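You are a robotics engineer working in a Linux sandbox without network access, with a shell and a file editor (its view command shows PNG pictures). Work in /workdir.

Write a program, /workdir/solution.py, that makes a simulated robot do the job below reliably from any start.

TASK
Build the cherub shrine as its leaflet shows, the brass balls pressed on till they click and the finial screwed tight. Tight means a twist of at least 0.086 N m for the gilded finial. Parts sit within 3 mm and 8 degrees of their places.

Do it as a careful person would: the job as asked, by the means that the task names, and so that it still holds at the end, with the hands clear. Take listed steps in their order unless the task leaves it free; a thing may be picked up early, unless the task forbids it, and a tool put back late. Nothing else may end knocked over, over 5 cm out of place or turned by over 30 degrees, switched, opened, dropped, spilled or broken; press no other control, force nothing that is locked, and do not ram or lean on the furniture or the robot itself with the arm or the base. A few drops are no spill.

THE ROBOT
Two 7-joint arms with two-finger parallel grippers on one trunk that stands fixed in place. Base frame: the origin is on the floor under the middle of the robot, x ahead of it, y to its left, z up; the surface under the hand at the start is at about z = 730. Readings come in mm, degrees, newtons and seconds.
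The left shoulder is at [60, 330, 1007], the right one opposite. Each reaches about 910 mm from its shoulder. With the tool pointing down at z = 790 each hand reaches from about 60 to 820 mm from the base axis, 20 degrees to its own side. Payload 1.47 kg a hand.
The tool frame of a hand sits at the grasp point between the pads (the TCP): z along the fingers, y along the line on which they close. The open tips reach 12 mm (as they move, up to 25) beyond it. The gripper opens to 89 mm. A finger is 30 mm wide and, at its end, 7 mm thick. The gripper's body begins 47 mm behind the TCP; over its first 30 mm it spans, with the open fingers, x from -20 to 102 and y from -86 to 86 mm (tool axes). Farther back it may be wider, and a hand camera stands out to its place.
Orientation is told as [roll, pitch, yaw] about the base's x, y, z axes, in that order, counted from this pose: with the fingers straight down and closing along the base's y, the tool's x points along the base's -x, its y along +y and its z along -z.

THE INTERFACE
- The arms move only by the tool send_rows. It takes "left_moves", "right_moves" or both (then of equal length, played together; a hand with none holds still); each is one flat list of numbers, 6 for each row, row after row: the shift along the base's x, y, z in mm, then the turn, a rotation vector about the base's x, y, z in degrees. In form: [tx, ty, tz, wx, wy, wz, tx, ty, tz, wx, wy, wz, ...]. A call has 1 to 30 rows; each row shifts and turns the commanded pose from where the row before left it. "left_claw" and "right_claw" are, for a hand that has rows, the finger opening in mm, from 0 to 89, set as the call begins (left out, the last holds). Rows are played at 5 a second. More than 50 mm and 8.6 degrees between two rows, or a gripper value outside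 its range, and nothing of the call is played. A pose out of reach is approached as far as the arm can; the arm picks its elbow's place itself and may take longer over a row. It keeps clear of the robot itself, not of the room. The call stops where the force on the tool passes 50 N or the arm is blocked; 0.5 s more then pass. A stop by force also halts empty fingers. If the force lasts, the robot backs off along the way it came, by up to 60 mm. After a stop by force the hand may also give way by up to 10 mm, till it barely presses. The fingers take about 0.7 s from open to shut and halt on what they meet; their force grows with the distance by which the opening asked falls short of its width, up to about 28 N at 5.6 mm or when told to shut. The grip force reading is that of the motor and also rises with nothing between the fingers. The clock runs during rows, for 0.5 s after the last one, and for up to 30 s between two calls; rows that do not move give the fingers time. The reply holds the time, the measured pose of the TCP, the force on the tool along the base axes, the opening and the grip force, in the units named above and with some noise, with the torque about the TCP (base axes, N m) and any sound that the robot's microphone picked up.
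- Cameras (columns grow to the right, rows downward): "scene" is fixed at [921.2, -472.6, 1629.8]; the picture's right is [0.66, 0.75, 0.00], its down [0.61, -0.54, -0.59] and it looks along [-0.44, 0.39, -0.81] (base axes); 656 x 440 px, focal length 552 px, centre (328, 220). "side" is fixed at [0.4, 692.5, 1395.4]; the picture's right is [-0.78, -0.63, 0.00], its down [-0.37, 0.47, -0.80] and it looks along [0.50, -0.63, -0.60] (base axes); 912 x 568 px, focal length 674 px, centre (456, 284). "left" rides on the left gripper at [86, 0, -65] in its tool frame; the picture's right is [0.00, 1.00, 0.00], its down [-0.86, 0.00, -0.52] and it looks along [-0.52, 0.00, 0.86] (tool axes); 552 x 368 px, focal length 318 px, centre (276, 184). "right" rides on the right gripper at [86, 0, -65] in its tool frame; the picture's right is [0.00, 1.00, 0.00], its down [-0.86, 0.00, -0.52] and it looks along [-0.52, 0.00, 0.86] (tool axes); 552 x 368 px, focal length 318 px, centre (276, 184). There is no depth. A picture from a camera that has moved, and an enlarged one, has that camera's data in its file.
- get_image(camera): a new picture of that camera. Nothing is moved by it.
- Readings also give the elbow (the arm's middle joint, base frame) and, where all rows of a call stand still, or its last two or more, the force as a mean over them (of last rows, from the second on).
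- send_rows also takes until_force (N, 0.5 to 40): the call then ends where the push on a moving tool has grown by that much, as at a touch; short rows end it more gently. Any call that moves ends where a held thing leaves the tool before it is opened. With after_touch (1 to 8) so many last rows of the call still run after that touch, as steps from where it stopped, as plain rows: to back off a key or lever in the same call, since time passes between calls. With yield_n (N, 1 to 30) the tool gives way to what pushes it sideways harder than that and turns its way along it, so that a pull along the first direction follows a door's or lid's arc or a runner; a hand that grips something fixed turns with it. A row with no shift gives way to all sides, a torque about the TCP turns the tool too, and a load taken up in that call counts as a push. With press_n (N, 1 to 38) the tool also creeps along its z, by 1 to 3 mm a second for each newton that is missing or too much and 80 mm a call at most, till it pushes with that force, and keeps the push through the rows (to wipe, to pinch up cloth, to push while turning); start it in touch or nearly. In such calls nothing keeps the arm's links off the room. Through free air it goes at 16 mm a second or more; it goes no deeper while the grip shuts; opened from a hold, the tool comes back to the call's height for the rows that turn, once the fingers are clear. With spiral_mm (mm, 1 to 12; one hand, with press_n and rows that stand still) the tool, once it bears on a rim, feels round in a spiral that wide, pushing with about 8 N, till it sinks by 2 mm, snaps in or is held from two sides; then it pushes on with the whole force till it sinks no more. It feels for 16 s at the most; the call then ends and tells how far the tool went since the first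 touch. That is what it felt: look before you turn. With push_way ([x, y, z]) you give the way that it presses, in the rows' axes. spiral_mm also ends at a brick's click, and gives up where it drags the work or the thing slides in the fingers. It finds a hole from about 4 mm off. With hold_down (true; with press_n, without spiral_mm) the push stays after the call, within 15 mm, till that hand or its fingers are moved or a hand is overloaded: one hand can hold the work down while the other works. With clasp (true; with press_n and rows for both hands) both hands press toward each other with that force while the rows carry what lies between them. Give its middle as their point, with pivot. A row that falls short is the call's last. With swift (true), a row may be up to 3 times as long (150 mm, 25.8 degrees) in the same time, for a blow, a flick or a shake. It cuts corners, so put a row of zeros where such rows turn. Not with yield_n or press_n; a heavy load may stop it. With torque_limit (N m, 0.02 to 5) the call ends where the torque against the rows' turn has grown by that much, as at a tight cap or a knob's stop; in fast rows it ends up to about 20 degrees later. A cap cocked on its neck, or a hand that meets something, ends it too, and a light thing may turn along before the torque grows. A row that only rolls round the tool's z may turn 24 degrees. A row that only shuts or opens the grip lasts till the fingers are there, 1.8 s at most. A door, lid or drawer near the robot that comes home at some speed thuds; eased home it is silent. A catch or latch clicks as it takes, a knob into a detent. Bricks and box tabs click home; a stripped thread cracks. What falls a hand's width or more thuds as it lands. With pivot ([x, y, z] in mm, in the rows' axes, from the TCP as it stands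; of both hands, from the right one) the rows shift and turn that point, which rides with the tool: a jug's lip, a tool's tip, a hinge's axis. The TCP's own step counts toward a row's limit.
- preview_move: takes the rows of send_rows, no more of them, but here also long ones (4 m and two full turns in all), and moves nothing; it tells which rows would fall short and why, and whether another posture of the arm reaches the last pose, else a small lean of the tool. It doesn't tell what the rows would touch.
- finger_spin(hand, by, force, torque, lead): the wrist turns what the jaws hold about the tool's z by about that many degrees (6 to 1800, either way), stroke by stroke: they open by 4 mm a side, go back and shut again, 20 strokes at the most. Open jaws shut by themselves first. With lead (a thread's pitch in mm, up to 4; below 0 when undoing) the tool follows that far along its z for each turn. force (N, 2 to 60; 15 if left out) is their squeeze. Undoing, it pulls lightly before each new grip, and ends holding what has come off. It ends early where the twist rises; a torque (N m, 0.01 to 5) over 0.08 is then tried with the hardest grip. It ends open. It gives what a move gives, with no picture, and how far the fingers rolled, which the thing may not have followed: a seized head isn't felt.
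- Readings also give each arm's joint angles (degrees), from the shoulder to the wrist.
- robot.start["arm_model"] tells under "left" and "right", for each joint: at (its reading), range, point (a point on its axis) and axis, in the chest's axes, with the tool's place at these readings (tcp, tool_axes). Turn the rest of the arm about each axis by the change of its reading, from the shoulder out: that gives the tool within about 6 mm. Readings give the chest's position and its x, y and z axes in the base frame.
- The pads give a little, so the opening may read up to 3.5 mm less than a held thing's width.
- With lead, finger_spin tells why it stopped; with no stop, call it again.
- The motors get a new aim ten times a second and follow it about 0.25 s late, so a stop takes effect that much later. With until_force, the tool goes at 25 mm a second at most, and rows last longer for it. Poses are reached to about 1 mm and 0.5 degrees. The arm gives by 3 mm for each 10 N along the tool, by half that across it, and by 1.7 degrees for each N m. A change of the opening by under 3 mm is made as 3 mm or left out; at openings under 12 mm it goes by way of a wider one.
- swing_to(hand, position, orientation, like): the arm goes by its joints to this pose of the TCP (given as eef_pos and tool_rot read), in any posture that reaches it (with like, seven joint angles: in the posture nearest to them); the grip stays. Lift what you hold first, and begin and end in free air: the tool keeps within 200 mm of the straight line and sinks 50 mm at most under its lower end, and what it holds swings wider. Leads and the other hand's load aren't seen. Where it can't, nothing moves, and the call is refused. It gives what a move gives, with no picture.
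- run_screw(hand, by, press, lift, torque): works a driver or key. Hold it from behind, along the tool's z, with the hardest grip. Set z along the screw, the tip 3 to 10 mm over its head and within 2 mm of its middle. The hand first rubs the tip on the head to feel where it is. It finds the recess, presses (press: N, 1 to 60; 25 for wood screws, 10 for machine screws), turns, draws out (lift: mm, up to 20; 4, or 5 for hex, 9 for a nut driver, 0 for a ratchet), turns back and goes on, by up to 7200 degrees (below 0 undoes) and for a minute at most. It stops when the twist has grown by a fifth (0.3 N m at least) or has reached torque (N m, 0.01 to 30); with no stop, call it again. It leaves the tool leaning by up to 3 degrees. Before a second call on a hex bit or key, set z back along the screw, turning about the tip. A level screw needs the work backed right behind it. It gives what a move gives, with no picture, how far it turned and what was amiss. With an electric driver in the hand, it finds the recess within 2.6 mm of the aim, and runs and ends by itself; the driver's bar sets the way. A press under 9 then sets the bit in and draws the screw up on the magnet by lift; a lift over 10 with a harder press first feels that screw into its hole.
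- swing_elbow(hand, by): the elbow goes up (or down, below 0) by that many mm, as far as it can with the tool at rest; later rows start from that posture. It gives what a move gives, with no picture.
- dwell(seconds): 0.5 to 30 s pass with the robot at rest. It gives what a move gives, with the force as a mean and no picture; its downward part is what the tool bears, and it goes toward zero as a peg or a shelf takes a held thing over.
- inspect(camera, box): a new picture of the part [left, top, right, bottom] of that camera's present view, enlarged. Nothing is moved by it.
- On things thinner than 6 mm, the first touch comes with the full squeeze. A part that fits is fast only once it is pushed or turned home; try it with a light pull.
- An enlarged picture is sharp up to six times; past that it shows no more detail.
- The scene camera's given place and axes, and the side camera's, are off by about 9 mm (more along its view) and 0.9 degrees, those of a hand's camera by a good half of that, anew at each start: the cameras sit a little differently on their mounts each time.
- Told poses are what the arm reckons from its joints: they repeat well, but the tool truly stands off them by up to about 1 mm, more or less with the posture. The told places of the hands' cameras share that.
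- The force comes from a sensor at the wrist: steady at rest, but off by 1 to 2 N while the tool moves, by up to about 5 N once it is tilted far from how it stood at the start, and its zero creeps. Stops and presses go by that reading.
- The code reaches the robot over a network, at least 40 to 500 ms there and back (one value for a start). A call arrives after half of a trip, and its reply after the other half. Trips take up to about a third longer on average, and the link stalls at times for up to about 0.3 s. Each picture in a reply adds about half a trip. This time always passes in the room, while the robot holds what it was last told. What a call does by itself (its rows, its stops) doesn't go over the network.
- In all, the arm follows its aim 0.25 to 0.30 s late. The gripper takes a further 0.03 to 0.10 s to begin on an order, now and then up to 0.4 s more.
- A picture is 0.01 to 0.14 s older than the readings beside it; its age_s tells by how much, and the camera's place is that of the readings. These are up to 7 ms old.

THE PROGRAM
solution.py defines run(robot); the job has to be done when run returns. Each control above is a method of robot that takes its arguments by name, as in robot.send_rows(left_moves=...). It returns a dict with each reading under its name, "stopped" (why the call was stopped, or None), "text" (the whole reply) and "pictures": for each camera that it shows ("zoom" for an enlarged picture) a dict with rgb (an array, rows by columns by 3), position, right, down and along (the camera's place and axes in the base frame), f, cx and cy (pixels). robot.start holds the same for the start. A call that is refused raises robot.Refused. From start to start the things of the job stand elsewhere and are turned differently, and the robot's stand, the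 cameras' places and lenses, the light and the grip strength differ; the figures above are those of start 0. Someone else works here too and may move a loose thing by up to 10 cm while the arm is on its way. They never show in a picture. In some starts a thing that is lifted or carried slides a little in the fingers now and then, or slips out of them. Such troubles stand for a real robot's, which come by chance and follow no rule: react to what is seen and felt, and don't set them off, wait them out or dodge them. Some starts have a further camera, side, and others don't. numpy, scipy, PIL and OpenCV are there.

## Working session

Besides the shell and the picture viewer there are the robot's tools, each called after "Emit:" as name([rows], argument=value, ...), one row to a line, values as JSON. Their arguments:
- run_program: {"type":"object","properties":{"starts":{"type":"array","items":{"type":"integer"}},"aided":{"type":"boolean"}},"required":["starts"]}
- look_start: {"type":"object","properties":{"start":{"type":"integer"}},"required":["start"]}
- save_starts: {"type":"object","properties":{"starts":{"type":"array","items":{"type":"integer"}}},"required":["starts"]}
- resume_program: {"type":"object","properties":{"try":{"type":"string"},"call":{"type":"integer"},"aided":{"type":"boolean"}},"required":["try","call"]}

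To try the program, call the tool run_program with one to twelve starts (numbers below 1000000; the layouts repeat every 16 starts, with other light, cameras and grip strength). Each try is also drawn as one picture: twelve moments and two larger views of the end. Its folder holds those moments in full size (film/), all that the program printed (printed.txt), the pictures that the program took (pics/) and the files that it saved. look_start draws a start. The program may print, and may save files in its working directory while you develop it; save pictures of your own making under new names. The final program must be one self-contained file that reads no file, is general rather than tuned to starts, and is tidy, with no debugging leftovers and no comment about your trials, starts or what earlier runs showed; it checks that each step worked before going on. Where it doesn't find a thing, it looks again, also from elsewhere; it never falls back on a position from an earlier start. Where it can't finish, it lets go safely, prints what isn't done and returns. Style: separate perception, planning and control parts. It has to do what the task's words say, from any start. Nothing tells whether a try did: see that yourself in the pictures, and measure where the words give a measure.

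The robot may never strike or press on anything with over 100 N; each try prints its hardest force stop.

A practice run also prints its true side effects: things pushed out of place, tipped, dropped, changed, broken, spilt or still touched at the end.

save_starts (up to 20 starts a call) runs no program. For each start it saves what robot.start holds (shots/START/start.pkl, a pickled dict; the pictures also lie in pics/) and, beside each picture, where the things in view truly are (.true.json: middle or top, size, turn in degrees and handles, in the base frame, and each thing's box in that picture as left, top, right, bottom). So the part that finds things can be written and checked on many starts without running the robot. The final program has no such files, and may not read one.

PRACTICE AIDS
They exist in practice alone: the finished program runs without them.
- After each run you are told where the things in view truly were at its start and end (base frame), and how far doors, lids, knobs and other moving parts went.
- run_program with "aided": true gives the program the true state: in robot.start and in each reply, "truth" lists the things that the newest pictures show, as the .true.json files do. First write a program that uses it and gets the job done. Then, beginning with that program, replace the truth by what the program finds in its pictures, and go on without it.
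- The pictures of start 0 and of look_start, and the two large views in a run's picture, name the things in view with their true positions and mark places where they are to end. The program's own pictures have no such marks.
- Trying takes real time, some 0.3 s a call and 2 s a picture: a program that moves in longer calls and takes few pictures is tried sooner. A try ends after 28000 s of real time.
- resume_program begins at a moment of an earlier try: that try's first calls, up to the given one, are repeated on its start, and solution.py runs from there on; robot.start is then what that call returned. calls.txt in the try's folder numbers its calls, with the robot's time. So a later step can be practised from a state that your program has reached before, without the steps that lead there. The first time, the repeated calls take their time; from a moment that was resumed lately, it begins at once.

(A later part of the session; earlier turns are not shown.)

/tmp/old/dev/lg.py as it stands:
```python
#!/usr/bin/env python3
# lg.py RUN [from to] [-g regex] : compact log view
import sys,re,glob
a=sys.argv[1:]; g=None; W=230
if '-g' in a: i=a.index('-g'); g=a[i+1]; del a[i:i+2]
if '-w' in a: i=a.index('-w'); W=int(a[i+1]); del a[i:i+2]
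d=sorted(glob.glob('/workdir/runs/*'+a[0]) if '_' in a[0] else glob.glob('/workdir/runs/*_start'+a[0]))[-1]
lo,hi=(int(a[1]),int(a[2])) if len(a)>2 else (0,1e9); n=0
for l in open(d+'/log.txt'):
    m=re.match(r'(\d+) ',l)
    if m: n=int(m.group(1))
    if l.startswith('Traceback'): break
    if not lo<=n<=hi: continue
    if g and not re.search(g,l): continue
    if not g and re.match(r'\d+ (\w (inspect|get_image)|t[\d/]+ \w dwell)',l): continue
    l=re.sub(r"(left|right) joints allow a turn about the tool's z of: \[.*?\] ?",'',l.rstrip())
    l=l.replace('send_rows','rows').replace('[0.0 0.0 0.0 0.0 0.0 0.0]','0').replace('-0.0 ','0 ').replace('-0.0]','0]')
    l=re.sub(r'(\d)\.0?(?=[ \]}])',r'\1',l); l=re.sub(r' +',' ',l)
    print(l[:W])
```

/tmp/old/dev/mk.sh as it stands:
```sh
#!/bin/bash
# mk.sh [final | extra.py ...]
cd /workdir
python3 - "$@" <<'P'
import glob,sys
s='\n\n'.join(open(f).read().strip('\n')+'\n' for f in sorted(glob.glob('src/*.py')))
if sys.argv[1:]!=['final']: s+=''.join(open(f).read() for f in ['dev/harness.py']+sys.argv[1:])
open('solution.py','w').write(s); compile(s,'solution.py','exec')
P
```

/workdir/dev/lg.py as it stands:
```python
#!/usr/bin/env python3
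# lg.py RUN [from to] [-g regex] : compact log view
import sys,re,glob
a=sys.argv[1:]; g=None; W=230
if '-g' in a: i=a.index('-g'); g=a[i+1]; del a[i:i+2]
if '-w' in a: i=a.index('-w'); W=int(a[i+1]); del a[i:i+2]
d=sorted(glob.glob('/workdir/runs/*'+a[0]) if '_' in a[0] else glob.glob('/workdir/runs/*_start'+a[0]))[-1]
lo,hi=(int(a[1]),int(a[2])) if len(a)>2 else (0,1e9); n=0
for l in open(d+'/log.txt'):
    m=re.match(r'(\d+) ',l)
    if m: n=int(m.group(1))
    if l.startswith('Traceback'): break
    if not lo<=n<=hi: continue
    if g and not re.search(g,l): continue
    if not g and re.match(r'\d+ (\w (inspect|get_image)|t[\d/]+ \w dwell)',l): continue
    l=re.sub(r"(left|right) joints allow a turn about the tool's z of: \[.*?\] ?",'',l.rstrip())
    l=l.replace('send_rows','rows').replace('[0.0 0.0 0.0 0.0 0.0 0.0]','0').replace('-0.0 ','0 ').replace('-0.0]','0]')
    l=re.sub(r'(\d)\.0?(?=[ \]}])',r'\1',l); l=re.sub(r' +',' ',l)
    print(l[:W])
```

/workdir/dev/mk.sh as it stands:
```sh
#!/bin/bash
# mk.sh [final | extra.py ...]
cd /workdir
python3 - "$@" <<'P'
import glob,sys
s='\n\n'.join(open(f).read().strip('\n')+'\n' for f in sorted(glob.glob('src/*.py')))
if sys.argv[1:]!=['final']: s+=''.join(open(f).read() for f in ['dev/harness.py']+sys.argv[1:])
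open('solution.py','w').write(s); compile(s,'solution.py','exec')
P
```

```bash
cd /workdir/dev; cat t_plan.py; (time python3 t_plan.py 16 17 18 20 21 23 24 > /tmp/a.txt 2>&1) 2>&1 | grep real & python3 t_plan.py 25 26 27 28 29 30 31 > /tmp/b.txt 2>&1; wait; cut -c1-420 /tmp/a.txt /tmp/b.txt
```

```text
from lib import *
for s in map(int,sys.argv[1:]):
    sc=ld(f'/workdir/dev/sc{s}.pkl'); st=load(s)['start']; arms=[Arm(x,st) for x in('left','right')]; t0=time.time(); out=[]
    q={a:a.postures(a.rest[None])[0][0] for a in arms}
    for k,n in sc.surplus().items():
        for t in sorted([t for t in sc.loose if t.kind is k],key=lambda t:t.support)[:max(n,0)]: sc.loose.remove(t)
    def go(a,T,gap,held):
        T=a.within_reach(T[None])[0]; A=(a,q[a],T,load_balls(gap,held),sc.bodies()+robot_bodies(a,arms)); r=route(*A); r is None and dump(A,f'/tmp/route{s}_{len(sc.shrine)}.pkl'); q[a]=a.postures(T[None])[0][0]
        return 'X' if r is None else str(len(r))
    while len(sc.shrine)<len(STEPS):
        step=STEPS[len(sc.shrine)]; seat=sc.target(step); parts=[t for t in sc.loose if t.kind is step.kind]; nm=step.kind.name.split()[-1][:4]
        if not parts: out.append(nm+':none'); sc.shrine.append(seat); continue
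        if step.kind is WING and len(parts)==2: parts=[one_of_pair(sc,arms,parts)]
        m=Planner(sc,arms,seat.kind,seat).first_move(parts)
        if np.isinf(m.cost): dump((sc,arms),f'/tmp/inf{s}_{len(sc.shrine)}.pkl'); out.append(f'{nm}:INF({desc(m.thing)})'); sc.loose.remove(m.thing); sc.shrine.append(seat); continue
        a=m.arm; o=[x for x in arms if x is not a][0]; r=go(o,o.rest,40,None).replace('1','')
        r+='/'+go(a,m.pick@shift(z=-STANDOFF),m.grasp.opening,None); sc.loose.remove(m.thing); q[a]=a.postures(a.within_reach((shift(z=LIFT+14)@m.pick)[None]))[0][0]
        r+=go(a,shift(z=LIFT+(seat.kind.engagement if m.goal is seat else 14))@m.place,m.grasp.width,m.thing.at(inverse(m.pick)@m.thing.pose)); q[a]=a.postures(a.within_reach((m.place@shift(z=-STANDOFF))[None]))[0][0]
        (sc.shrine if m.goal is seat else sc.loose).append(m.goal)
        if m.cost>float(os.environ.get('C',30)) or 'X' in r: out.append(f"{nm}{'' if m.goal is seat else '*'}:{a.side[0]}{m.cost:.0f} w{m.grasp.width:.0f} {angle_between(m.pick[:3,2],-UP):.0f}>{angle_between(m.place[:3,2],-UP):.0f} {r}")
    print(s,'%.0fs'%(time.time()-t0),' | '.join(out),flush=True)
real	6m57.300s
16 78s leg*:r38 w21 8>62 /22 | ball*:r67 w19 6>0 /12 | ball*:r38 w19 8>59 /12 | fini*:r38 w26 19>53 /22 | meda:r32 w56 38>38 /12
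17 56s fini*:l66 w26 16>15 /21 | fini*:r38 w26 23>46 /21
18 41s fini*:l36 w26 38>31 /11
20 60s leg*:l38 w21 15>55 /12 | ball*:r33 w19 22>23 /11 | fini*:l38 w26 52>16 /11 | meda:r31 w56 30>30 /23
21 46s ball*:r38 w19 7>59 /12 | case*:l44 w6 52>38 /22 | fini*:l38 w26 8>61 /13
23 78s fini*:l66 w26 15>15 /21 | fini*:r38 w26 23>46 /22 | cand*:r43 w14 37>53 2/13 | meda*:r36 w5 0>0 2/13
24 58s fini*:r38 w26 8>61 /22 | cup*:l42 w22 4>59 2/22
25 55s fini*:r66 w26 7>23 /21 | fini*:l38 w26 23>46 2/11
26 50s case*:l44 w6 53>38 /11 | fini*:l37 w26 33>31 /22
27 108s leg:r34 w21 53>37 /22 | leg*:r41 w21 15>55 /22 | leg*:l41 w21 31>40 2/12 | fini*:r38 w26 26>46 /21
28 66s leg*:r38 w21 14>55 /22 | fini*:l63 w26 1>0 /23 | fini*:l38 w26 23>46 /12 | cand*:r44 w14 38>53 /12
29 76s leg*:r38 w21 14>55 /22 | ball*:l38 w19 4>59 /21 | fini*:r38 w26 23>46 /22 | cup*:r40 w22 5>59 /13
30 40s fini*:l38 w26 21>46 /22
31 39s fini*:l36 w26 36>31 /11 | cand*:r43 w14 38>53 /23 | meda:r31 w56 37>37 /13
```

```bash
cd /workdir; dev/mk.sh; rm -rf runs/046_*/fits; du -sh runs
```

```text
1.6G	runs
```

Emit:
run_program(starts=[74,75,76,77,78,79,80,81,82,83,84,85])

```text
start 74: the program ran to its end; ended at 1377 s after 708 calls; force stops 0; side effects: none; picture: runs/047_start74/film.png
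truly, at the start (base frame, mm): black plinth middle [478.0, 3.0, 777.0], turned -89.0 degrees; turned leg middle [358.0, 223.0, 757.0], turned -79.0 degrees; turned leg middle [355.0, 51.0, 757.0], turned -64.0 degrees; turned leg middle [636.0, 138.0, 757.0], turned -80.0 degrees; turned leg middle [440.0, 342.0, 757.0], turned 12.0 degrees; black deck middle [480.0, 225.0, 757.0], turned -90.0 degrees; gilded timer case middle [579.0, 489.0, 755.0], turned 179.0 degrees; cherub panel middle [617.0, -300.0, 807.0], turned -90.0 degrees; resin wing middle [610.0, -172.0, 775.0], turned -90.0 degrees; candle cup middle [502.0, -172.0, 753.0], turned -95.0 degrees; little candle middle [378.0, -97.0, 766.0], turned -50.0 degrees; resin wing middle [540.0, -172.0, 775.0], turned -90.0 degrees; candle cup middle [644.0, -211.0, 753.0], turned 81.0 degrees; little candle middle [570.0, -290.0, 766.0], turned -105.0 degrees; halo cog middle [590.0, 160.0, 748.0], turned -90.0 degrees; oval medallion middle [540.0, -290.0, 764.0], turned -90.0 degrees
truly, at the end (base frame, mm): black plinth middle [477.0, 3.0, 777.0], turned -88.0 degrees; turned leg middle [465.0, 73.0, 777.0], turned -168.0 degrees; turned leg middle [529.0, -65.0, 777.0], turned 176.0 degrees; turned leg middle [469.0, -67.0, 777.0], turned 40.0 degrees; turned leg middle [525.0, 75.0, 777.0], turned -108.0 degrees; black deck middle [497.0, 4.0, 807.0], turned -88.0 degrees; gilded timer case middle [505.0, 4.0, 870.0], turned -87.0 degrees; cherub panel middle [467.0, 2.0, 861.0], turned -88.0 degrees; resin wing middle [504.0, 90.0, 913.0], turned 93.0 degrees; candle cup middle [430.0, -64.0, 773.0], turned -95.0 degrees; little candle middle [430.0, -64.0, 797.0], turned -50.0 degrees; resin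 wing middle [515.0, -82.0, 913.0], turned -87.0 degrees; candle cup middle [427.0, 68.0, 773.0], turned 126.0 degrees; little candle middle [427.0, 68.0, 797.0], turned 75.0 degrees; halo cog middle [504.0, 4.0, 927.0], turned 106.0 degrees; oval medallion middle [425.0, 2.0, 775.0], turned -88.0 degrees
708 The shrine is built.
calls 708 robot s 1377.3 real 1824 cpu 69

start 75: the program ran to its end; ended at 1196 s after 709 calls; force stops 0; side effects: none; picture: runs/047_start75/film.png
truly, at the start (base frame, mm): black plinth middle [475.0, 100.0, 777.0], turned -90.0 degrees; turned leg middle [385.0, 435.0, 757.0], turned -176.0 degrees; turned leg middle [237.0, 340.0, 740.0], turned -90.0 degrees; turned leg middle [242.0, 248.0, 740.0], turned 88.0 degrees; turned leg middle [239.0, 389.0, 740.0], turned 91.0 degrees; black deck middle [430.0, 325.0, 757.0], turned -90.0 degrees; gilded timer case middle [598.0, 467.0, 816.0], turned 172.0 degrees; cherub panel middle [567.0, -200.0, 807.0], turned -90.0 degrees; resin wing middle [560.0, -72.0, 775.0], turned -90.0 degrees; candle cup middle [301.0, -103.0, 753.0], turned -31.0 degrees; little candle middle [582.0, 41.0, 766.0], turned -28.0 degrees; resin wing middle [490.0, -72.0, 775.0], turned -90.0 degrees; candle cup middle [307.0, -234.0, 753.0], turned -174.0 degrees; little candle middle [452.0, -293.0, 754.0], turned -83.0 degrees; halo cog middle [562.0, 260.0, 748.0], turned -94.0 degrees; oval medallion middle [490.0, -190.0, 764.0], turned -90.0 degrees
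truly, at the end (base frame, mm): black plinth middle [474.0, 100.0, 777.0], turned -90.0 degrees; turned leg middle [525.0, 169.0, 777.0], turned -26.0 degrees; turned leg middle [464.0, 29.0, 777.0], turned 86.0 degrees; turned leg middle [524.0, 30.0, 777.0], turned -124.0 degrees; turned leg middle [464.0, 170.0, 777.0], turned 160.0 degrees; black deck middle [494.0, 100.0, 807.0], turned -90.0 degrees; gilded timer case middle [502.0, 100.0, 870.0], turned -89.0 degrees; cherub panel middle [465.0, 99.0, 861.0], turned -89.0 degrees; resin wing middle [504.0, 186.0, 913.0], turned 91.0 degrees; candle cup middle [426.0, 34.0, 773.0], turned 105.0 degrees; little candle middle [426.0, 34.0, 797.0], turned 136.0 degrees; resin wing middle [509.0, 14.0, 913.0], turned -89.0 degrees; candle cup middle [426.0, 166.0, 773.0], turned 156.0 degrees; little candle middle [426.0, 166.0, 797.0], turned 127.0 degrees; halo cog middle [502.0, 100.0, 927.0], turned 162.0 degrees; oval medallion middle [422.0, 100.0, 775.0], turned -90.0 degrees
294 Step 7: the fingers missed the ball.
709 The shrine is built.
calls 709 robot s 1196.5 real 1644 cpu 99

start 76: the program ran to its end; ended at 1198 s after 673 calls; force stops 0; side effects: none; picture: runs/047_start76/film.png
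truly, at the start (base frame, mm): black plinth middle [448.0, 87.0, 777.0], turned -5.0 degrees; turned leg middle [349.0, 365.0, 757.0], turned -173.0 degrees; turned leg middle [327.0, 278.0, 757.0], turned 174.0 degrees; turned leg middle [288.0, 210.0, 740.0], turned -86.0 degrees; turned leg middle [409.0, 303.0, 757.0], turned -117.0 degrees; black deck middle [480.0, 325.0, 757.0], turned -90.0 degrees; gilded timer case middle [657.0, 385.0, 816.0], turned 145.0 degrees; cherub panel middle [617.0, -200.0, 807.0], turned -90.0 degrees; resin wing middle [610.0, -72.0, 775.0], turned -90.0 degrees; candle cup middle [377.0, -168.0, 753.0], turned -142.0 degrees; little candle middle [606.0, -300.0, 737.0], turned 180.0 degrees; resin wing middle [540.0, -72.0, 775.0], turned -90.0 degrees; candle cup middle [551.0, -313.0, 742.0], turned -176.0 degrees; little candle middle [607.0, -9.0, 766.0], turned -117.0 degrees; halo cog middle [603.0, 265.0, 748.0], turned -78.0 degrees; oval medallion middle [540.0, -190.0, 764.0], turned -90.0 degrees
truly, at the end (base frame, mm): black plinth middle [448.0, 87.0, 777.0], turned -4.0 degrees; turned leg middle [377.0, 82.0, 777.0], turned -99.0 degrees; turned leg middle [382.0, 142.0, 777.0], turned 159.0 degrees; turned leg middle [517.0, 71.0, 777.0], turned 56.0 degrees; turned leg middle [522.0, 131.0, 777.0], turned -132.0 degrees; black deck middle [449.0, 107.0, 807.0], turned -4.0 degrees; gilded timer case middle [450.0, 115.0, 870.0], turned -3.0 degrees; cherub panel middle [447.0, 78.0, 861.0], turned -4.0 degrees; resin wing middle [364.0, 122.0, 913.0], turned 177.0 degrees; candle cup middle [510.0, 34.0, 773.0], turned 142.0 degrees; little candle middle [510.0, 33.0, 797.0], turned -45.0 degrees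; resin wing middle [536.0, 114.0, 913.0], turned -3.0 degrees; candle cup middle [378.0, 45.0, 773.0], turned -161.0 degrees; little candle middle [379.0, 45.0, 797.0], turned -117.0 degrees; halo cog middle [450.0, 114.0, 927.0], turned -167.0 degrees; oval medallion middle [443.0, 35.0, 775.0], turned -4.0 degrees
673 The shrine is built.
calls 673 robot s 1197.8 real 1681 cpu 71

start 77: the program ran to its end; ended at 1564 s after 796 calls; force stops 0; side effects: none; picture: runs/047_start77/film.png
truly, at the start (base frame, mm): black plinth middle [537.0, 29.0, 777.0], turned 2.0 degrees; turned leg middle [578.0, 132.0, 757.0], turned -45.0 degrees; turned leg middle [393.0, 157.0, 757.0], turned -33.0 degrees; turned leg middle [501.0, 404.0, 757.0], turned 73.0 degrees; turned leg middle [299.0, 237.0, 741.0], turned -85.0 degrees; black deck middle [480.0, 275.0, 757.0], turned -90.0 degrees; gilded timer case middle [615.0, 384.0, 816.0], turned 11.0 degrees; cherub panel middle [617.0, -250.0, 807.0], turned -90.0 degrees; resin wing middle [610.0, -122.0, 775.0], turned -90.0 degrees; candle cup middle [350.0, -353.0, 742.0], turned 1.0 degrees; little candle middle [369.0, 23.0, 766.0], turned -167.0 degrees; resin wing middle [540.0, -122.0, 775.0], turned -90.0 degrees; candle cup middle [628.0, -348.0, 741.0], turned 0.0 degrees; little candle middle [506.0, -312.0, 766.0], turned 64.0 degrees; halo cog middle [634.0, 167.0, 748.0], turned 44.0 degrees; oval medallion middle [540.0, -240.0, 764.0], turned -90.0 degrees
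truly, at the end (base frame, mm): black plinth middle [538.0, 29.0, 777.0], turned 2.0 degrees; turned leg middle [465.0, 77.0, 777.0], turned -17.0 degrees; turned leg middle [606.0, 82.0, 777.0], turned 57.0 degrees; turned leg middle [468.0, 16.0, 777.0], turned 118.0 degrees; turned leg middle [608.0, 22.0, 777.0], turned 136.0 degrees; black deck middle [537.0, 49.0, 807.0], turned 3.0 degrees; gilded timer case middle [537.0, 57.0, 870.0], turned 4.0 degrees; cherub panel middle [539.0, 20.0, 861.0], turned 3.0 degrees; resin wing middle [451.0, 54.0, 913.0], turned -176.0 degrees; candle cup middle [474.0, -22.0, 773.0], turned -68.0 degrees; little candle middle [606.0, -16.0, 797.0], turned -75.0 degrees; resin wing middle [623.0, 67.0, 913.0], turned 4.0 degrees; candle cup middle [605.0, -16.0, 773.0], turned 68.0 degrees; little candle middle [474.0, -22.0, 797.0], turned 48.0 degrees; halo cog middle [538.0, 57.0, 927.0], turned -34.0 degrees; oval medallion middle [540.0, -23.0, 775.0], turned 2.0 degrees
179 Step 5: the deck slipped out of the fingers.
403 Step 11: the cherub panel doesn't go into its seat.
418 Step 11: there was no way to bring the cherub panel to its seat.
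450 Step 11: the cherub panel slipped out of the fingers.
796 The shrine is built.
calls 796 robot s 1563.3 real 2086 cpu 113

start 78: the program ran to its end; ended at 1234 s after 687 calls; force stops 0; side effects: none; picture: runs/047_start78/film.png
truly, at the start (base frame, mm): black plinth middle [396.0, 18.0, 777.0], turned 13.0 degrees; turned leg middle [564.0, 194.0, 757.0], turned -23.0 degrees; turned leg middle [355.0, 306.0, 757.0], turned -47.0 degrees; turned leg middle [339.0, 156.0, 757.0], turned -133.0 degrees; turned leg middle [427.0, 145.0, 757.0], turned -96.0 degrees; black deck middle [514.0, 337.0, 757.0], turned 93.0 degrees; gilded timer case middle [602.0, 335.0, 816.0], turned -90.0 degrees; cherub panel middle [617.0, -250.0, 807.0], turned -90.0 degrees; resin wing middle [610.0, -122.0, 775.0], turned -90.0 degrees; candle cup middle [421.0, -338.0, 742.0], turned -45.0 degrees; little candle middle [478.0, -360.0, 754.0], turned 18.0 degrees; resin wing middle [540.0, -122.0, 775.0], turned -90.0 degrees; candle cup middle [642.0, -34.0, 753.0], turned 92.0 degrees; little candle middle [532.0, -179.0, 766.0], turned 89.0 degrees; halo cog middle [612.0, 145.0, 748.0], turned 159.0 degrees; oval medallion middle [540.0, -240.0, 764.0], turned -90.0 degrees
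truly, at the end (base frame, mm): black plinth middle [396.0, 18.0, 777.0], turned 12.0 degrees; turned leg middle [454.0, 82.0, 777.0], turned -144.0 degrees; turned leg middle [467.0, 23.0, 777.0], turned -62.0 degrees; turned leg middle [317.0, 53.0, 777.0], turned 152.0 degrees; turned leg middle [329.0, -6.0, 777.0], turned 173.0 degrees; black deck middle [391.0, 38.0, 807.0], turned 13.0 degrees; gilded timer case middle [390.0, 46.0, 870.0], turned 13.0 degrees; cherub panel middle [398.0, 9.0, 861.0], turned 13.0 degrees; resin wing middle [305.0, 30.0, 913.0], turned -167.0 degrees; candle cup middle [470.0, -15.0, 773.0], turned -45.0 degrees; little candle middle [470.0, -15.0, 797.0], turned 49.0 degrees; resin wing middle [473.0, 70.0, 913.0], turned 13.0 degrees; candle cup middle [342.0, -43.0, 773.0], turned -74.0 degrees; little candle middle [342.0, -43.0, 797.0], turned 104.0 degrees; halo cog middle [389.0, 46.0, 927.0], turned 116.0 degrees; oval medallion middle [407.0, -33.0, 775.0], turned 12.0 degrees
74 Step 1: the fingers missed the finial.
687 The shrine is built.
calls 687 robot s 1233.7 real 1697 cpu 82

start 79: the program ran to its end; ended at 1025 s after 621 calls; force stops 0; side effects: none; picture: runs/047_start79/film.png
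truly, at the start (base frame, mm): black plinth middle [487.0, -61.0, 777.0], turned 180.0 degrees; turned leg middle [334.0, 126.0, 740.0], turned 90.0 degrees; turned leg middle [344.0, 76.0, 740.0], turned 88.0 degrees; turned leg middle [435.0, 236.0, 757.0], turned 141.0 degrees; turned leg middle [551.0, 363.0, 740.0], turned -2.0 degrees; black deck middle [530.0, 175.0, 757.0], turned -90.0 degrees; gilded timer case middle [684.0, 276.0, 816.0], turned -22.0 degrees; cherub panel middle [667.0, -350.0, 807.0], turned -90.0 degrees; resin wing middle [660.0, -222.0, 775.0], turned -90.0 degrees; candle cup middle [652.0, -435.0, 742.0], turned -84.0 degrees; little candle middle [507.0, -449.0, 737.0], turned 0.0 degrees; resin wing middle [590.0, -222.0, 775.0], turned -90.0 degrees; candle cup middle [405.0, -262.0, 753.0], turned 88.0 degrees; little candle middle [463.0, -380.0, 766.0], turned -149.0 degrees; halo cog middle [640.0, 110.0, 748.0], turned -90.0 degrees; oval medallion middle [590.0, -340.0, 764.0], turned -90.0 degrees
truly, at the end (base frame, mm): black plinth middle [486.0, -61.0, 777.0], turned 180.0 degrees; turned leg middle [416.0, -52.0, 777.0], turned -42.0 degrees; turned leg middle [557.0, -52.0, 777.0], turned 108.0 degrees; turned leg middle [557.0, -112.0, 777.0], turned 66.0 degrees; black deck middle [486.0, -81.0, 807.0], turned -180.0 degrees; gilded timer case middle [487.0, -89.0, 870.0], turned -179.0 degrees; cherub panel middle [486.0, -52.0, 861.0], turned -180.0 degrees; resin wing middle [573.0, -91.0, 913.0], turned 1.0 degrees; candle cup middle [421.0, -13.0, 773.0], turned 82.0 degrees; little candle middle [421.0, -13.0, 797.0], turned -120.0 degrees; resin wing middle [401.0, -97.0, 913.0], turned -179.0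 degrees; candle cup middle [552.0, -13.0, 773.0], turned 118.0 degrees; little candle middle [552.0, -13.0, 797.0], turned -15.0 degrees; halo cog middle [487.0, -89.0, 927.0], turned 91.0 degrees; oval medallion middle [486.0, -9.0, 775.0], turned -180.0 degrees; brass ball middle [556.0, -112.0, 815.0], turned 137.0 degrees
621 The shrine is built.
calls 621 robot s 1025.3 real 1508 cpu 61

start 80: the program ran to its end; ended at 1564 s after 818 calls; force stops 0; side effects: none; picture: runs/047_start80/film.png
truly, at the start (base frame, mm): black plinth middle [530.0, -47.0, 777.0], turned -27.0 degrees; turned leg middle [350.0, -2.0, 757.0], turned -106.0 degrees; turned leg middle [401.0, 126.0, 757.0], turned 95.0 degrees; turned leg middle [485.0, 315.0, 757.0], turned 76.0 degrees; turned leg middle [287.0, 326.0, 740.0], turned 85.0 degrees; black deck middle [458.0, 214.0, 757.0], turned 164.0 degrees; gilded timer case middle [636.0, 278.0, 816.0], turned -100.0 degrees; cherub panel middle [608.0, -349.0, 807.0], turned -91.0 degrees; resin wing middle [603.0, -221.0, 775.0], turned -91.0 degrees; candle cup middle [565.0, -245.0, 753.0], turned 52.0 degrees; little candle middle [345.0, -230.0, 766.0], turned 93.0 degrees; resin wing middle [533.0, -220.0, 775.0], turned -91.0 degrees; candle cup middle [378.0, -85.0, 753.0], turned -155.0 degrees; little candle middle [519.0, -403.0, 766.0], turned 27.0 degrees; halo cog middle [618.0, 161.0, 748.0], turned 108.0 degrees; oval medallion middle [531.0, -338.0, 764.0], turned -91.0 degrees
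truly, at the end (base frame, mm): black plinth middle [529.0, -47.0, 777.0], turned -27.0 degrees; turned leg middle [463.0, -25.0, 777.0], turned -91.0 degrees; turned leg middle [490.0, 29.0, 777.0], turned 94.0 degrees; turned leg middle [615.0, -35.0, 777.0], turned 31.0 degrees; turned leg middle [587.0, -88.0, 777.0], turned 161.0 degrees; black deck middle [539.0, -30.0, 807.0], turned -27.0 degrees; gilded timer case middle [543.0, -23.0, 870.0], turned -26.0 degrees; cherub panel middle [526.0, -56.0, 861.0], turned -27.0 degrees; resin wing middle [467.0, 18.0, 913.0], turned 154.0 degrees; candle cup middle [449.0, -60.0, 773.0], turned -84.0 degrees; little candle middle [449.0, -60.0, 797.0], turned -57.0 degrees; resin wing middle [622.0, -56.0, 913.0], turned -26.0 degrees; candle cup middle [567.0, -120.0, 773.0], turned 115.0 degrees; little candle middle [567.0, -121.0, 797.0], turned -3.0 degrees; halo cog middle [542.0, -23.0, 927.0], turned -175.0 degrees; oval medallion middle [506.0, -94.0, 775.0], turned 153.0 degrees
170 Step 4: the leg slipped out of the fingers.
245 Step 5: the deck slipped out of the fingers.
731 Step 20: the medallion slipped out of the fingers.
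818 The shrine is built.
calls 818 robot s 1563.9 real 1992 cpu 108

start 81: the program ran to its end; ended at 1412 s after 705 calls; force stops 0; side effects: none; picture: runs/047_start81/film.png
truly, at the start (base frame, mm): black plinth middle [525.0, 50.0, 777.0], turned -90.0 degrees; turned leg middle [539.0, 387.0, 757.0], turned -4.0 degrees; turned leg middle [440.0, 404.0, 757.0], turned -154.0 degrees; turned leg middle [372.0, 104.0, 757.0], turned -66.0 degrees; turned leg middle [573.0, 212.0, 757.0], turned -30.0 degrees; black deck middle [446.0, 289.0, 757.0], turned 10.0 degrees; gilded timer case middle [634.0, 394.0, 816.0], turned 62.0 degrees; cherub panel middle [617.0, -250.0, 807.0], turned -90.0 degrees; resin wing middle [610.0, -122.0, 775.0], turned -90.0 degrees; candle cup middle [611.0, -346.0, 742.0], turned 98.0 degrees; little candle middle [346.0, -170.0, 766.0], turned -177.0 degrees; resin wing middle [540.0, -122.0, 775.0], turned -90.0 degrees; candle cup middle [391.0, -1.0, 753.0], turned 172.0 degrees; little candle middle [466.0, -137.0, 766.0], turned 149.0 degrees; halo cog middle [632.0, 161.0, 748.0], turned 159.0 degrees; oval medallion middle [540.0, -240.0, 764.0], turned -90.0 degrees
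truly, at the end (base frame, mm): black plinth middle [523.0, 49.0, 777.0], turned -89.0 degrees; turned leg middle [514.0, -21.0, 777.0], turned -168.0 degrees; turned leg middle [573.0, 120.0, 777.0], turned 179.0 degrees; turned leg middle [513.0, 120.0, 777.0], turned -51.0 degrees; turned leg middle [574.0, -20.0, 777.0], turned 166.0 degrees; black deck middle [543.0, 50.0, 807.0], turned -89.0 degrees; gilded timer case middle [551.0, 50.0, 870.0], turned -88.0 degrees; cherub panel middle [514.0, 49.0, 861.0], turned -89.0 degrees; resin wing middle [552.0, 136.0, 913.0], turned 92.0 degrees; candle cup middle [475.0, 115.0, 773.0], turned 23.0 degrees; little candle middle [476.0, -18.0, 797.0], turned 47.0 degrees; resin wing middle [559.0, -36.0, 913.0], turned -88.0 degrees; candle cup middle [476.0, -17.0, 773.0], turned -129.0 degrees; little candle middle [474.0, 115.0, 797.0], turned -92.0 degrees; halo cog middle [551.0, 50.0, 927.0], turned -18.0 degrees; oval medallion middle [471.0, 49.0, 775.0], turned -89.0 degrees
139 Step 4: the leg slipped out of the fingers.
705 The shrine is built.
calls 705 robot s 1411.8 real 1847 cpu 68

start 82: the program ran to its end; ended at 1020 s after 612 calls; force stops 0; side effects: none; picture: runs/047_start82/film.png
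truly, at the start (base frame, mm): black plinth middle [475.0, -100.0, 777.0], turned -90.0 degrees; turned leg middle [342.0, -36.0, 757.0], turned -154.0 degrees; turned leg middle [429.0, 247.0, 757.0], turned -162.0 degrees; turned leg middle [289.0, -44.0, 757.0], turned 175.0 degrees; turned leg middle [309.0, 305.0, 740.0], turned -7.0 degrees; black deck middle [324.0, 97.0, 757.0], turned 175.0 degrees; gilded timer case middle [599.0, 206.0, 816.0], turned 100.0 degrees; cherub panel middle [567.0, -400.0, 807.0], turned -90.0 degrees; resin wing middle [560.0, -272.0, 775.0], turned -90.0 degrees; candle cup middle [448.0, -504.0, 742.0], turned 99.0 degrees; little candle middle [333.0, -378.0, 766.0], turned -18.0 degrees; resin wing middle [490.0, -272.0, 775.0], turned -90.0 degrees; candle cup middle [629.0, -446.0, 742.0], turned 32.0 degrees; little candle middle [341.0, -101.0, 766.0], turned 8.0 degrees; halo cog middle [354.0, 244.0, 748.0], turned 175.0 degrees; oval medallion middle [490.0, -390.0, 764.0], turned -90.0 degrees
truly, at the end (base frame, mm): black plinth middle [475.0, -100.0, 777.0], turned -90.0 degrees; turned leg middle [525.0, -30.0, 777.0], turned -5.0 degrees; turned leg middle [465.0, -30.0, 777.0], turned 168.0 degrees; turned leg middle [525.0, -170.0, 777.0], turned 24.0 degrees; turned leg middle [465.0, -170.0, 777.0], turned 71.0 degrees; black deck middle [494.0, -101.0, 807.0], turned -90.0 degrees; gilded timer case middle [502.0, -101.0, 870.0], turned -89.0 degrees; cherub panel middle [465.0, -101.0, 861.0], turned -90.0 degrees; resin wing middle [505.0, -15.0, 913.0], turned 91.0 degrees; candle cup middle [426.0, -34.0, 773.0], turned 25.0 degrees; little candle middle [426.0, -165.0, 797.0], turned 162.0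 degrees; resin wing middle [508.0, -187.0, 913.0], turned -89.0 degrees; candle cup middle [426.0, -166.0, 773.0], turned -147.0 degrees; little candle middle [426.0, -34.0, 797.0], turned -112.0 degrees; halo cog middle [502.0, -101.0, 927.0], turned 71.0 degrees; oval medallion middle [423.0, -99.0, 775.0], turned -90.0 degrees
612 The shrine is built.
calls 612 robot s 1020.1 real 1525 cpu 62

start 83: the program ran to its end; ended at 2177 s after 1114 calls; force stops 1, the hardest at 50 N; side effects: none; picture: runs/047_start83/film.png
truly, at the start (base frame, mm): black plinth middle [575.0, 50.0, 777.0], turned -90.0 degrees; turned leg middle [400.0, 467.0, 740.0], turned 177.0 degrees; turned leg middle [404.0, 361.0, 757.0], turned -43.0 degrees; turned leg middle [346.0, 110.0, 740.0], turned 89.0 degrees; turned leg middle [376.0, 201.0, 757.0], turned 137.0 degrees; black deck middle [495.0, 417.0, 757.0], turned -88.0 degrees; gilded timer case middle [815.0, 352.0, 755.0], turned 79.0 degrees; cherub panel middle [667.0, -250.0, 807.0], turned -90.0 degrees; resin wing middle [660.0, -122.0, 775.0], turned -90.0 degrees; candle cup middle [481.0, -220.0, 753.0], turned -33.0 degrees; little candle middle [416.0, -200.0, 766.0], turned 165.0 degrees; resin wing middle [590.0, -122.0, 775.0], turned -90.0 degrees; candle cup middle [466.0, -349.0, 742.0], turned 28.0 degrees; little candle middle [647.0, -354.0, 737.0], turned -180.0 degrees; halo cog middle [376.0, 281.0, 748.0], turned -108.0 degrees; oval medallion middle [590.0, -240.0, 764.0], turned -90.0 degrees
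truly, at the end (base frame, mm): black plinth middle [566.0, 46.0, 777.0], turned -92.0 degrees; turned leg middle [557.0, 117.0, 777.0], turned 46.0 degrees; turned leg middle [618.0, 115.0, 777.0], turned -44.0 degrees; turned leg middle [554.0, -24.0, 777.0], turned -126.0 degrees; turned leg middle [614.0, -25.0, 777.0], turned 104.0 degrees; black deck middle [585.0, 46.0, 807.0], turned -91.0 degrees; gilded timer case middle [593.0, 46.0, 870.0], turned -91.0 degrees; cherub panel middle [556.0, 47.0, 861.0], turned -91.0 degrees; resin wing middle [597.0, 132.0, 913.0], turned 89.0 degrees; candle cup middle [516.0, -18.0, 773.0], turned -33.0 degrees; little candle middle [519.0, 113.0, 797.0], turned 0.0 degrees; resin wing middle [596.0, -40.0, 913.0], turned -91.0 degrees; candle cup middle [519.0, 113.0, 773.0], turned -78.0 degrees; little candle middle [516.0, -19.0, 797.0], turned 105.0 degrees; halo cog middle [594.0, 46.0, 927.0], turned -166.0 degrees; oval medallion middle [514.0, 48.0, 775.0], turned -91.0 degrees
350 Step 10: the timer case slipped out of the fingers.
400 Step 10: the timer case slipped out of the fingers.
487 Step 10: the timer case doesn't go into its seat.
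568 Step 10: the timer case doesn't go into its seat.
623 Step 11: the cherub panel slipped out of the fingers.
657 Step 11: the fingers missed the cherub panel.
692 Step 11: the cherub panel slipped out of the fingers.
953 Step 16: the fingers missed the cup.
1114 The shrine is built.
calls 1114 robot s 2176.9 real 2726 cpu 177

start 84: the program ran to its end; ended at 1291 s after 720 calls; force stops 0; side effects: none; picture: runs/047_start84/film.png
truly, at the start (base frame, mm): black plinth middle [620.0, -19.0, 777.0], turned -169.0 degrees; turned leg middle [656.0, 394.0, 741.0], turned 3.0 degrees; turned leg middle [443.0, 237.0, 740.0], turned 90.0 degrees; turned leg middle [601.0, 159.0, 757.0], turned -171.0 degrees; turned leg middle [477.0, 282.0, 757.0], turned 1.0 degrees; black deck middle [591.0, 299.0, 757.0], turned -8.0 degrees; gilded timer case middle [738.0, 199.0, 816.0], turned -1.0 degrees; cherub panel middle [767.0, -300.0, 807.0], turned -90.0 degrees; resin wing middle [760.0, -172.0, 775.0], turned -90.0 degrees; candle cup middle [798.0, -175.0, 753.0], turned -127.0 degrees; little candle middle [630.0, -206.0, 766.0], turned -23.0 degrees; resin wing middle [690.0, -172.0, 775.0], turned -90.0 degrees; candle cup middle [549.0, -411.0, 742.0], turned 100.0 degrees; little candle middle [510.0, -195.0, 766.0], turned 80.0 degrees; halo cog middle [790.0, 90.0, 748.0], turned 83.0 degrees; oval medallion middle [690.0, -290.0, 764.0], turned -90.0 degrees
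truly, at the end (base frame, mm): black plinth middle [620.0, -18.0, 777.0], turned -169.0 degrees; turned leg middle [687.0, 6.0, 777.0], turned -48.0 degrees; turned leg middle [549.0, -22.0, 777.0], turned -154.0 degrees; turned leg middle [699.0, -53.0, 777.0], turned -171.0 degrees; turned leg middle [561.0, -81.0, 777.0], turned -149.0 degrees; black deck middle [624.0, -38.0, 807.0], turned -168.0 degrees; gilded timer case middle [626.0, -45.0, 870.0], turned -167.0 degrees; cherub panel middle [618.0, -9.0, 861.0], turned -168.0 degrees; resin wing middle [543.0, -69.0, 913.0], turned -167.0 degrees; candle cup middle [546.0, 16.0, 773.0], turned -172.0 degrees; little candle middle [546.0, 16.0, 797.0], turned 156.0 degrees; resin wing middle [711.0, -29.0, 913.0], turned 13.0 degrees; candle cup middle [675.0, 42.0, 773.0], turned -5.0 degrees; little candle middle [675.0, 42.0, 797.0], turned -159.0 degrees; halo cog middle [626.0, -46.0, 927.0], turned 10.0 degrees; oval medallion middle [609.0, 33.0, 775.0], turned -169.0 degrees
720 The shrine is built.
calls 720 robot s 1290.6 real 1782 cpu 64

start 85: the program ran to its end; ended at 1267 s after 681 calls; force stops 0; side effects: none; picture: runs/047_start85/film.png
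truly, at the start (base frame, mm): black plinth middle [606.0, 28.0, 777.0], turned -10.0 degrees; turned leg middle [703.0, 243.0, 757.0], turned -168.0 degrees; turned leg middle [696.0, 197.0, 757.0], turned -44.0 degrees; turned leg middle [450.0, 99.0, 757.0], turned 73.0 degrees; turned leg middle [397.0, 408.0, 757.0], turned 29.0 degrees; black deck middle [513.0, 308.0, 757.0], turned -15.0 degrees; gilded timer case middle [591.0, 540.0, 755.0], turned -174.0 degrees; cherub panel middle [667.0, -250.0, 807.0], turned -90.0 degrees; resin wing middle [660.0, -122.0, 775.0], turned -90.0 degrees; candle cup middle [418.0, -37.0, 753.0], turned 135.0 degrees; little candle middle [558.0, -82.0, 766.0], turned 56.0 degrees; resin wing middle [590.0, -122.0, 775.0], turned -90.0 degrees; candle cup middle [426.0, 35.0, 753.0], turned -63.0 degrees; little candle middle [602.0, -293.0, 766.0], turned 7.0 degrees; halo cog middle [377.0, 177.0, 748.0], turned 85.0 degrees; oval medallion middle [590.0, -240.0, 764.0], turned -90.0 degrees
truly, at the end (base frame, mm): black plinth middle [606.0, 29.0, 777.0], turned -10.0 degrees; turned leg middle [684.0, 66.0, 777.0], turned -4.0 degrees; turned leg middle [546.0, 91.0, 777.0], turned -62.0 degrees; turned leg middle [535.0, 32.0, 777.0], turned 71.0 degrees; turned leg middle [673.0, 6.0, 777.0], turned -17.0 degrees; black deck middle [609.0, 49.0, 807.0], turned -10.0 degrees; gilded timer case middle [610.0, 56.0, 870.0], turned -9.0 degrees; cherub panel middle [604.0, 20.0, 861.0], turned -10.0 degrees; resin wing middle [525.0, 74.0, 913.0], turned 171.0 degrees; candle cup middle [532.0, -7.0, 773.0], turned 136.0 degrees; little candle middle [662.0, -31.0, 797.0], turned -4.0 degrees; resin wing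 middle [696.0, 47.0, 913.0], turned -9.0 degrees; candle cup middle [662.0, -31.0, 773.0], turned -66.0 degrees; little candle middle [532.0, -7.0, 797.0], turned 8.0 degrees; halo cog middle [610.0, 57.0, 927.0], turned -32.0 degrees; oval medallion middle [596.0, -22.0, 775.0], turned -11.0 degrees
123 Step 3: the leg isn't where it was.
681 The shrine is built.
calls 681 robot s 1266.7 real 1808 cpu 74
```

```bash
cd /workdir
du -sh runs; python3 dev/lg.py 047_start80 715 790 -w 210
```

```text
12G	runs
 FIT 0716_254_fit_held_candle sup 0.79 ext 30 moved [-0.08 0.02 -0.02 -0.04 0.03 0 ]
 FIT 0716_255_follow_host_cup sup 0.70 ext 628 moved [ 0.14 -0.19 0 0 -0 -0.01]
CK 716 insert candle
717 t1400/1832 r rows {moves: 2x[0 -0.9 -6.2 -0.1 -0.1 0.3]} -> [566.8 -119.5 833.2] [0 -0.7 60.2] F[0.2 -0.1 -0.2] g14.1
718 t1401/1833 r rows {moves: 1x[-0.2 -0.6 -0.3 0 0 -0.1]} -> [566.8 -120.7 832.5] [0 -0.7 60.2] F[0.6 0.1 -0.3] g14.1
719 t1405/1836 r rows {until_force: 7 moves: 14x[0 0 -16.3 0 0 0]} -> [566.7 -120.5 817] [0 -0.7 60.2] F[0.8 -0.1 -0.1] g14.1
>> peck candle IN [-0.17 -0.06 0.71 -0.02 -0.04 -0.2 ]
720 t1406/1838 r rows {moves: 2x0 claw: 25} -> [566.6 -120.5 817.1] [0 -0.7 60.2] F[0.8 0.1 0.1] g24.3
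721 t1408/1839 r rows {moves: 6x[-0.4 -0.7 70 0 0 0]} -> [566.2 -120.8 886.5] [0 -0.7 60.2] F[0.8 0 -0.4] g24.3
 FIT 0722_256_glance_at_candle sup 0.84 ext 64 moved [-0.2 -0.57 0 -0 0 0.41]
CK 722 do medallion
MOVE right medallion [532, -338, 764] up1 s0.71 -> [407 180 764] cost 33.7 w 5 lean 0 0.0
723 t1414/1845 r rows {moves: 2x0 claw: 16} -> [566.4 -120.7 886.5] [0 -0.7 60.2] F[0.5 -0.2 0.1] g15.6
724 t1419/1848 r swing_to -> [531.6 -337.6 856.6] [-0.1 0.2 -91] F[0.4 0.3 -0.3] g15.6
 FIT 0726_257_pick_medallion sup 0.73 ext 315 moved [-1.31 2.59 -0.12 -0 0 -0.31]
727 t1422/1850 r rows {moves: 2x[-1.3 2.6 -20.5 -0.2 -0.1 0]} -> [530.4 -334.9 836.4] [0 -0.3 -90.5] F[0.7 -0.2 -0.1] g15.6
728 t1426/1852 r rows {until_force: 6 moves: 15x[0 0 -50.2 0.3 0 -0.5]} -> [530.5 -335.1 786.3] [0 0.2 -91] F[0.6 0.2 0] g15.6
729 t1428/1855 r rows {moves: 2x0 claw: 0} -> [530.3 -335 786.2] [0 0.2 -91.5] F[0.3 -0.1 -0.3] g5.1
730 t1430/1859 r rows {moves: 7x[0 0 44 0 0 0]} -> [530.4 -335 829.6] [0 0.2 -91.5] F[0.6 -0.1 -0.2] g0 T[0.02 0.09 0] stopped in row 7 (right hand): the held thing left the tool
>> Step 20: the medallion slipped out of the fingers.
CK 731 recover
732 t1433/1861 r rows {moves: 2x0 claw: 8} -> [530.4 -335 829.5] [0 0.2 -91.5] F[0.4 -0.1 0] g8.1
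733 t1435/1862 r rows {moves: 6x[0 -0.2 70 0 0 0]} -> [530.3 -334.8 899.4] [0 0.2 -91.5] F[0.4 -0.1 -0.2] g8.1
734 t1437/1863 r swing_to -> [530.7 -375.2 1006.5] [0.2 30.8 -89.9] F[0.6 -0.1 0] g8.1
736 t1440/1865 r rows {moves: 2x0 claw: 85} -> [530.8 -375 1006.2] [0.1 31.2 -89.9] F[0.6 0 -0.2] g84.3
738 t1442/1866 r swing_to -> [458.7 -278 991.4] [7.5 1.8 -57.9] F[0.5 -0.3 -0.2] g84.3
740 t1445/1868 r rows {moves: 2x0 claw: 50} -> [458.8 -277.6 991.8] [7.5 2 -57.9] F[0.5 0.1 -0.2] g50.4
742 t1448/1869 r swing_to -> [425.9 -454.4 952.7] [14.4 59.5 -109.5] F[0.7 0.2 -0.3] g50.4
744 t1450/1871 r rows {moves: 2x0 claw: 15} -> [426.1 -454.1 952.8] [14.4 59.4 -109.4] F[1 0 -0.3] g15.6
CK 745 stock
STOCK 0.1s {} medallion [531, -339, 764] up1 s0.61
746 t1454/1873 r swing_to -> [530.3 -379.8 857.5] [0.1 31.2 -90] F[0.7 -0.1 -0.2] g15.6
749 t1457/1875 r swing_to -> [583 -327.9 849.9] [-30.2 -3.5 -97.8] F[0.7 -0.4 -0.2] g15.6
752 t1462/1878 r swing_to -> [519 -286.1 850.3] [-30.1 -3.5 -7.7] F[0 -0.2 -0.2] g15.6
CK 754 fallen
>> fallen r20 medallion [531, -338, 766] up1 s0.65
 FIT 0754_258_fallen_medallion sup 0.65 ext 0 moved [0 0 0 0 0 0]
CK 754 do medallion
MOVE right medallion [531, -338, 766] up1 s0.65 -> [506 -93 775] cost 8.7 w 56 lean 15 15.0
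755 t1473/1889 r swing_to -> [552.2 -338.5 851] [0.1 -15.1 178.6] F[0.8 0.2 0] g15.6
757 t1476/1890 r rows {moves: 2x0 claw: 67} -> [552.2 -338.5 851] [0.1 -15.1 178.5] F[0.4 0 -0.3] g66.3
 FIT 0758_259_pick_medallion sup 0.60 ext 442 moved [ 0.82 0.05 -0.72 -0 0 0.16]
759 t1478/1892 r rows {moves: 2x[-4.5 0.4 -20 0.1 -0.1 0.2]} -> [548.1 -338.1 831.1] [0.1 -15.1 178.5] F[0.6 0 -0.1] g66.3
760 t1482/1894 r rows {until_force: 6 moves: 15x[-13.4 0.3 -48.4 0.1 -0.1 0.2]} -> [534.1 -338.1 783.1] [0 -14.8 179] F[0.2 -0.1 -0.1] g66.3
761 t1484/1897 r rows {moves: 2x0 claw: 0} -> [534.3 -338.1 783.5] [0 -14.7 179] F[0.1 -0.4 -0.3] g56.1
762 t1486/1900 r rows {moves: 7x[0 0 44 0 0 0]} -> [534.4 -338 827.8] [0 -14.7 179] F[0.4 -0.3 -0.4] g56.1
CK 762 seat medallion
763 t1490/1902 r swing_to -> [463.3 -175.6 831.6] [0.1 -15.1 62.7] F[0.6 0 -0.1] g56.1
 FIT 0765_260_follow_host_plinth sup 0.58 ext 608 moved [-0.26 -0.3 -0 -0 0 0.27]
 FIT 0765_261_follow_host_plinth sup 0.59 ext 615 moved [-0.4 -0.35 -0 -0 0 0.32]
 FIT 0766_262_fit_held_medallion sup 0.55 ext 482 moved [ 0.65 0.05 0.16 -0.02 -3.27 0.1 ]
 FIT 0766_263_fit_held_medallion sup 0.55 ext 479 moved [ 0.7 0.07 0.16 -0.03 -3.63 0.1 ]
 FIT 0766_264_fit_held_medallion sup 0.56 ext 482 moved [-0.09 0.05 1.07 -0.06 -2.69 0.14]
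 FIT 0766_265_fit_held_medallion sup 0.56 ext 481 moved [-1.11 -0 1.29 -0.04 1.05 0.11]
767 t1494/1906 r swing_to -> [506 -94.6 832.7] [0 -11.5 63.1] F[0.4 0 0] g56.1
768 t1495/1907 r rows {moves: 3x[-0.8 -0.1 -21 0.2 -0.1 0]} -> [504.6 -94.5 811.3] [-0.3 -11.8 63.1] F[0.7 -0.4 -0.2] g56.1
 FIT 0770_266_fit_held_medallion sup 0.70 ext 208 moved [ 0.05 -0.04 0.06 0.01 -0.57 0.08]
 FIT 0770_267_follow_host_plinth sup 0.62 ext 833 moved [-0.36 0.06 -0 0 -0 -0.17]
CK 770 insert medallion
771 t1498/1909 r rows {moves: 1x[0 0.2 -5.8 -0.5 0.5 0]} -> [504.5 -94.5 806.2] [0.1 -11.5 63.1] F[0.2 0.2 0.1] g56.1
772 t1500/1912 r rows {until_force: 3 moves: 13x[0 0 -13.9 0 0 0]} -> [504.6 -94.7 802.7] [0.1 -11.5 63.1] F[0.6 0.1 -0.1] g56.1 T[0.01 0.09 -0.01] stopped in row 6 (right hand): TOUCH
>> peck medallion rim [ 0.21 0.32 -8.94 -0.37 0.03 -0.13]
773 t1501/1914 r rows {moves: 2x[0 0 4.1 0 0 0]} -> [504.5 -94.7 807.1] [0.1 -11.5 63.1] F[0.6 -0.2 0] g56.1
774 t1502/1915 r rows {moves: 1x[0.4 0.4 -1.3 -0.4 0 -0.1]} -> [505.8 -94.8 806.1] [-0.2 -11.1 63.1] F[0.5 0 -0.3] g56.1
775 t1504/1916 r rows {moves: 1x[-0.6 0.3 -0.2 0.1 0.1 0]} -> [504.3 -94.5 804.8] [-0.2 -11.1 63.1] F[0.4 0.2 -0.2] g56.1
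776 t1504/1917 r rows {moves: 1x[0.3 0.1 0.6 0.1 0.1 0]} -> [504.4 -93.6 806] [0.2 -10.8 62.5] F[0.6 0 -0.2] g55.5
777 t1506/1918 r rows {moves: 1x[0.3 -0.4 -0.1 0.1 -0.2 0.3]} -> [504.7 -94 805.9] [0.1 -11.5 63.1] F[0.3 -0.2 -0.1] g56.1
778 t1507/1918 r rows {moves: 1x[0.1 -0.2 -0.1 -0.2 0 -0.1]} -> [505.2 -94.4 805.9] [-0.2 -11.1 63.1] F[0.6 0 -0.3] g56.1
779 t1509/1921 r rows {until_force: 3 moves: 13x[0 0 -13.6 0 0 0]} -> [504.9 -94.3 803] [-0.2 -11 63.1] F[0.6 -0.2 0.3] g56.1 T[0.03 0.16 0.01] stopped in row 5 (right hand): TOUCH
>> peck medallion rim [-0.09 -0.08 -9.24 0.21 0.06 -0.07]
780 t1510/1923 r rows {moves: 2x[0 0 4 0 0 0]} -> [504.9 -94.3 807.2] [-0.2 -11.1 63.1] F[0.4 0.1 0] g56.1
781 t1511/1924 r rows {moves: 1x[0.9 0.2 -1.4 0.1 0.1 -0.1]} -> [506.1 -94.3 805.8] [-0.2 -11.1 63.1] F[0.7 0.1 0.1] g56.1
782 t1513/1926 r rows {until_force: 3 moves: 13x[0 0 -13.5 0 0 0]} -> [506.2 -94.1 803.8] [-0.2 -11 63.1] F[0.5 0.1 0.3] g56.1 T[0.01 0.1 -0.01] stopped in row 5 (right hand): TOUCH
>> peck medallion rim [ -1.39 -0.28 -10.04 0.21 0.06 -0.07]
783 t1514/1929 r rows {moves: 2x[0 0 4 0 0 0]} -> [506.2 -94 808] [-0.2 -11.1 63.1] F[0.5 0.2 -0.1] g56.1
784 t1515/1929 r rows {moves: 1x[-3.3 -0.8 -2.2 0.1 0.1 -0.1]} -> [502.3 -95.3 805.2] [0.5 -11.2 63] F[0.5 0 -0.4] g56.1
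785 t1516/1930 r rows {moves: 1x[0.3 0.3 0.3 -0.2 -0.3 -0.1]} -> [503.5 -94.9 805.6] [-0.2 -11 62.6] F[0.5 -0.1 0] g56.1
786 t1517/1931 r rows {moves: 1x[-0.4 0.1 0.1 0.1 0 0.3]} -> [503.3 -94.4 805.8] [-0.2 -11.1 63.1] F[0.5 -0.2 -0.3] g55.5
787 t1518/1932 r rows {moves: 1x[-0.3 -0.2 0 0.1 0.1 0]} -> [502.1 -94.5 805.7] [0.1 -11.5 63.1] F[0.6 0 -0.2] g56.1
788 t1519/1932 r rows {moves: 1x[0.5 -0.2 0 -0.2 0 -0.1]} -> [502.5 -96 805.5] [-0.2 -11.1 63.1] F[0.6 0 0] g56.1
789 t1520/1933 r rows {moves: 1x[0.2 0.7 0.2 0.1 0.1 0]} -> [503.3 -94.5 805.7] [-0.2 -11.1 63.1] F[0.4 0.3 0] g56.1
790 t1522/1934 r rows {moves: 1x[-0.3 -0.2 0 0.1 0.1 0]} -> [502.2 -94.4 805.8] [0.5 -11.2 63] F[0.7 0.1 -0.1] g56.1
```

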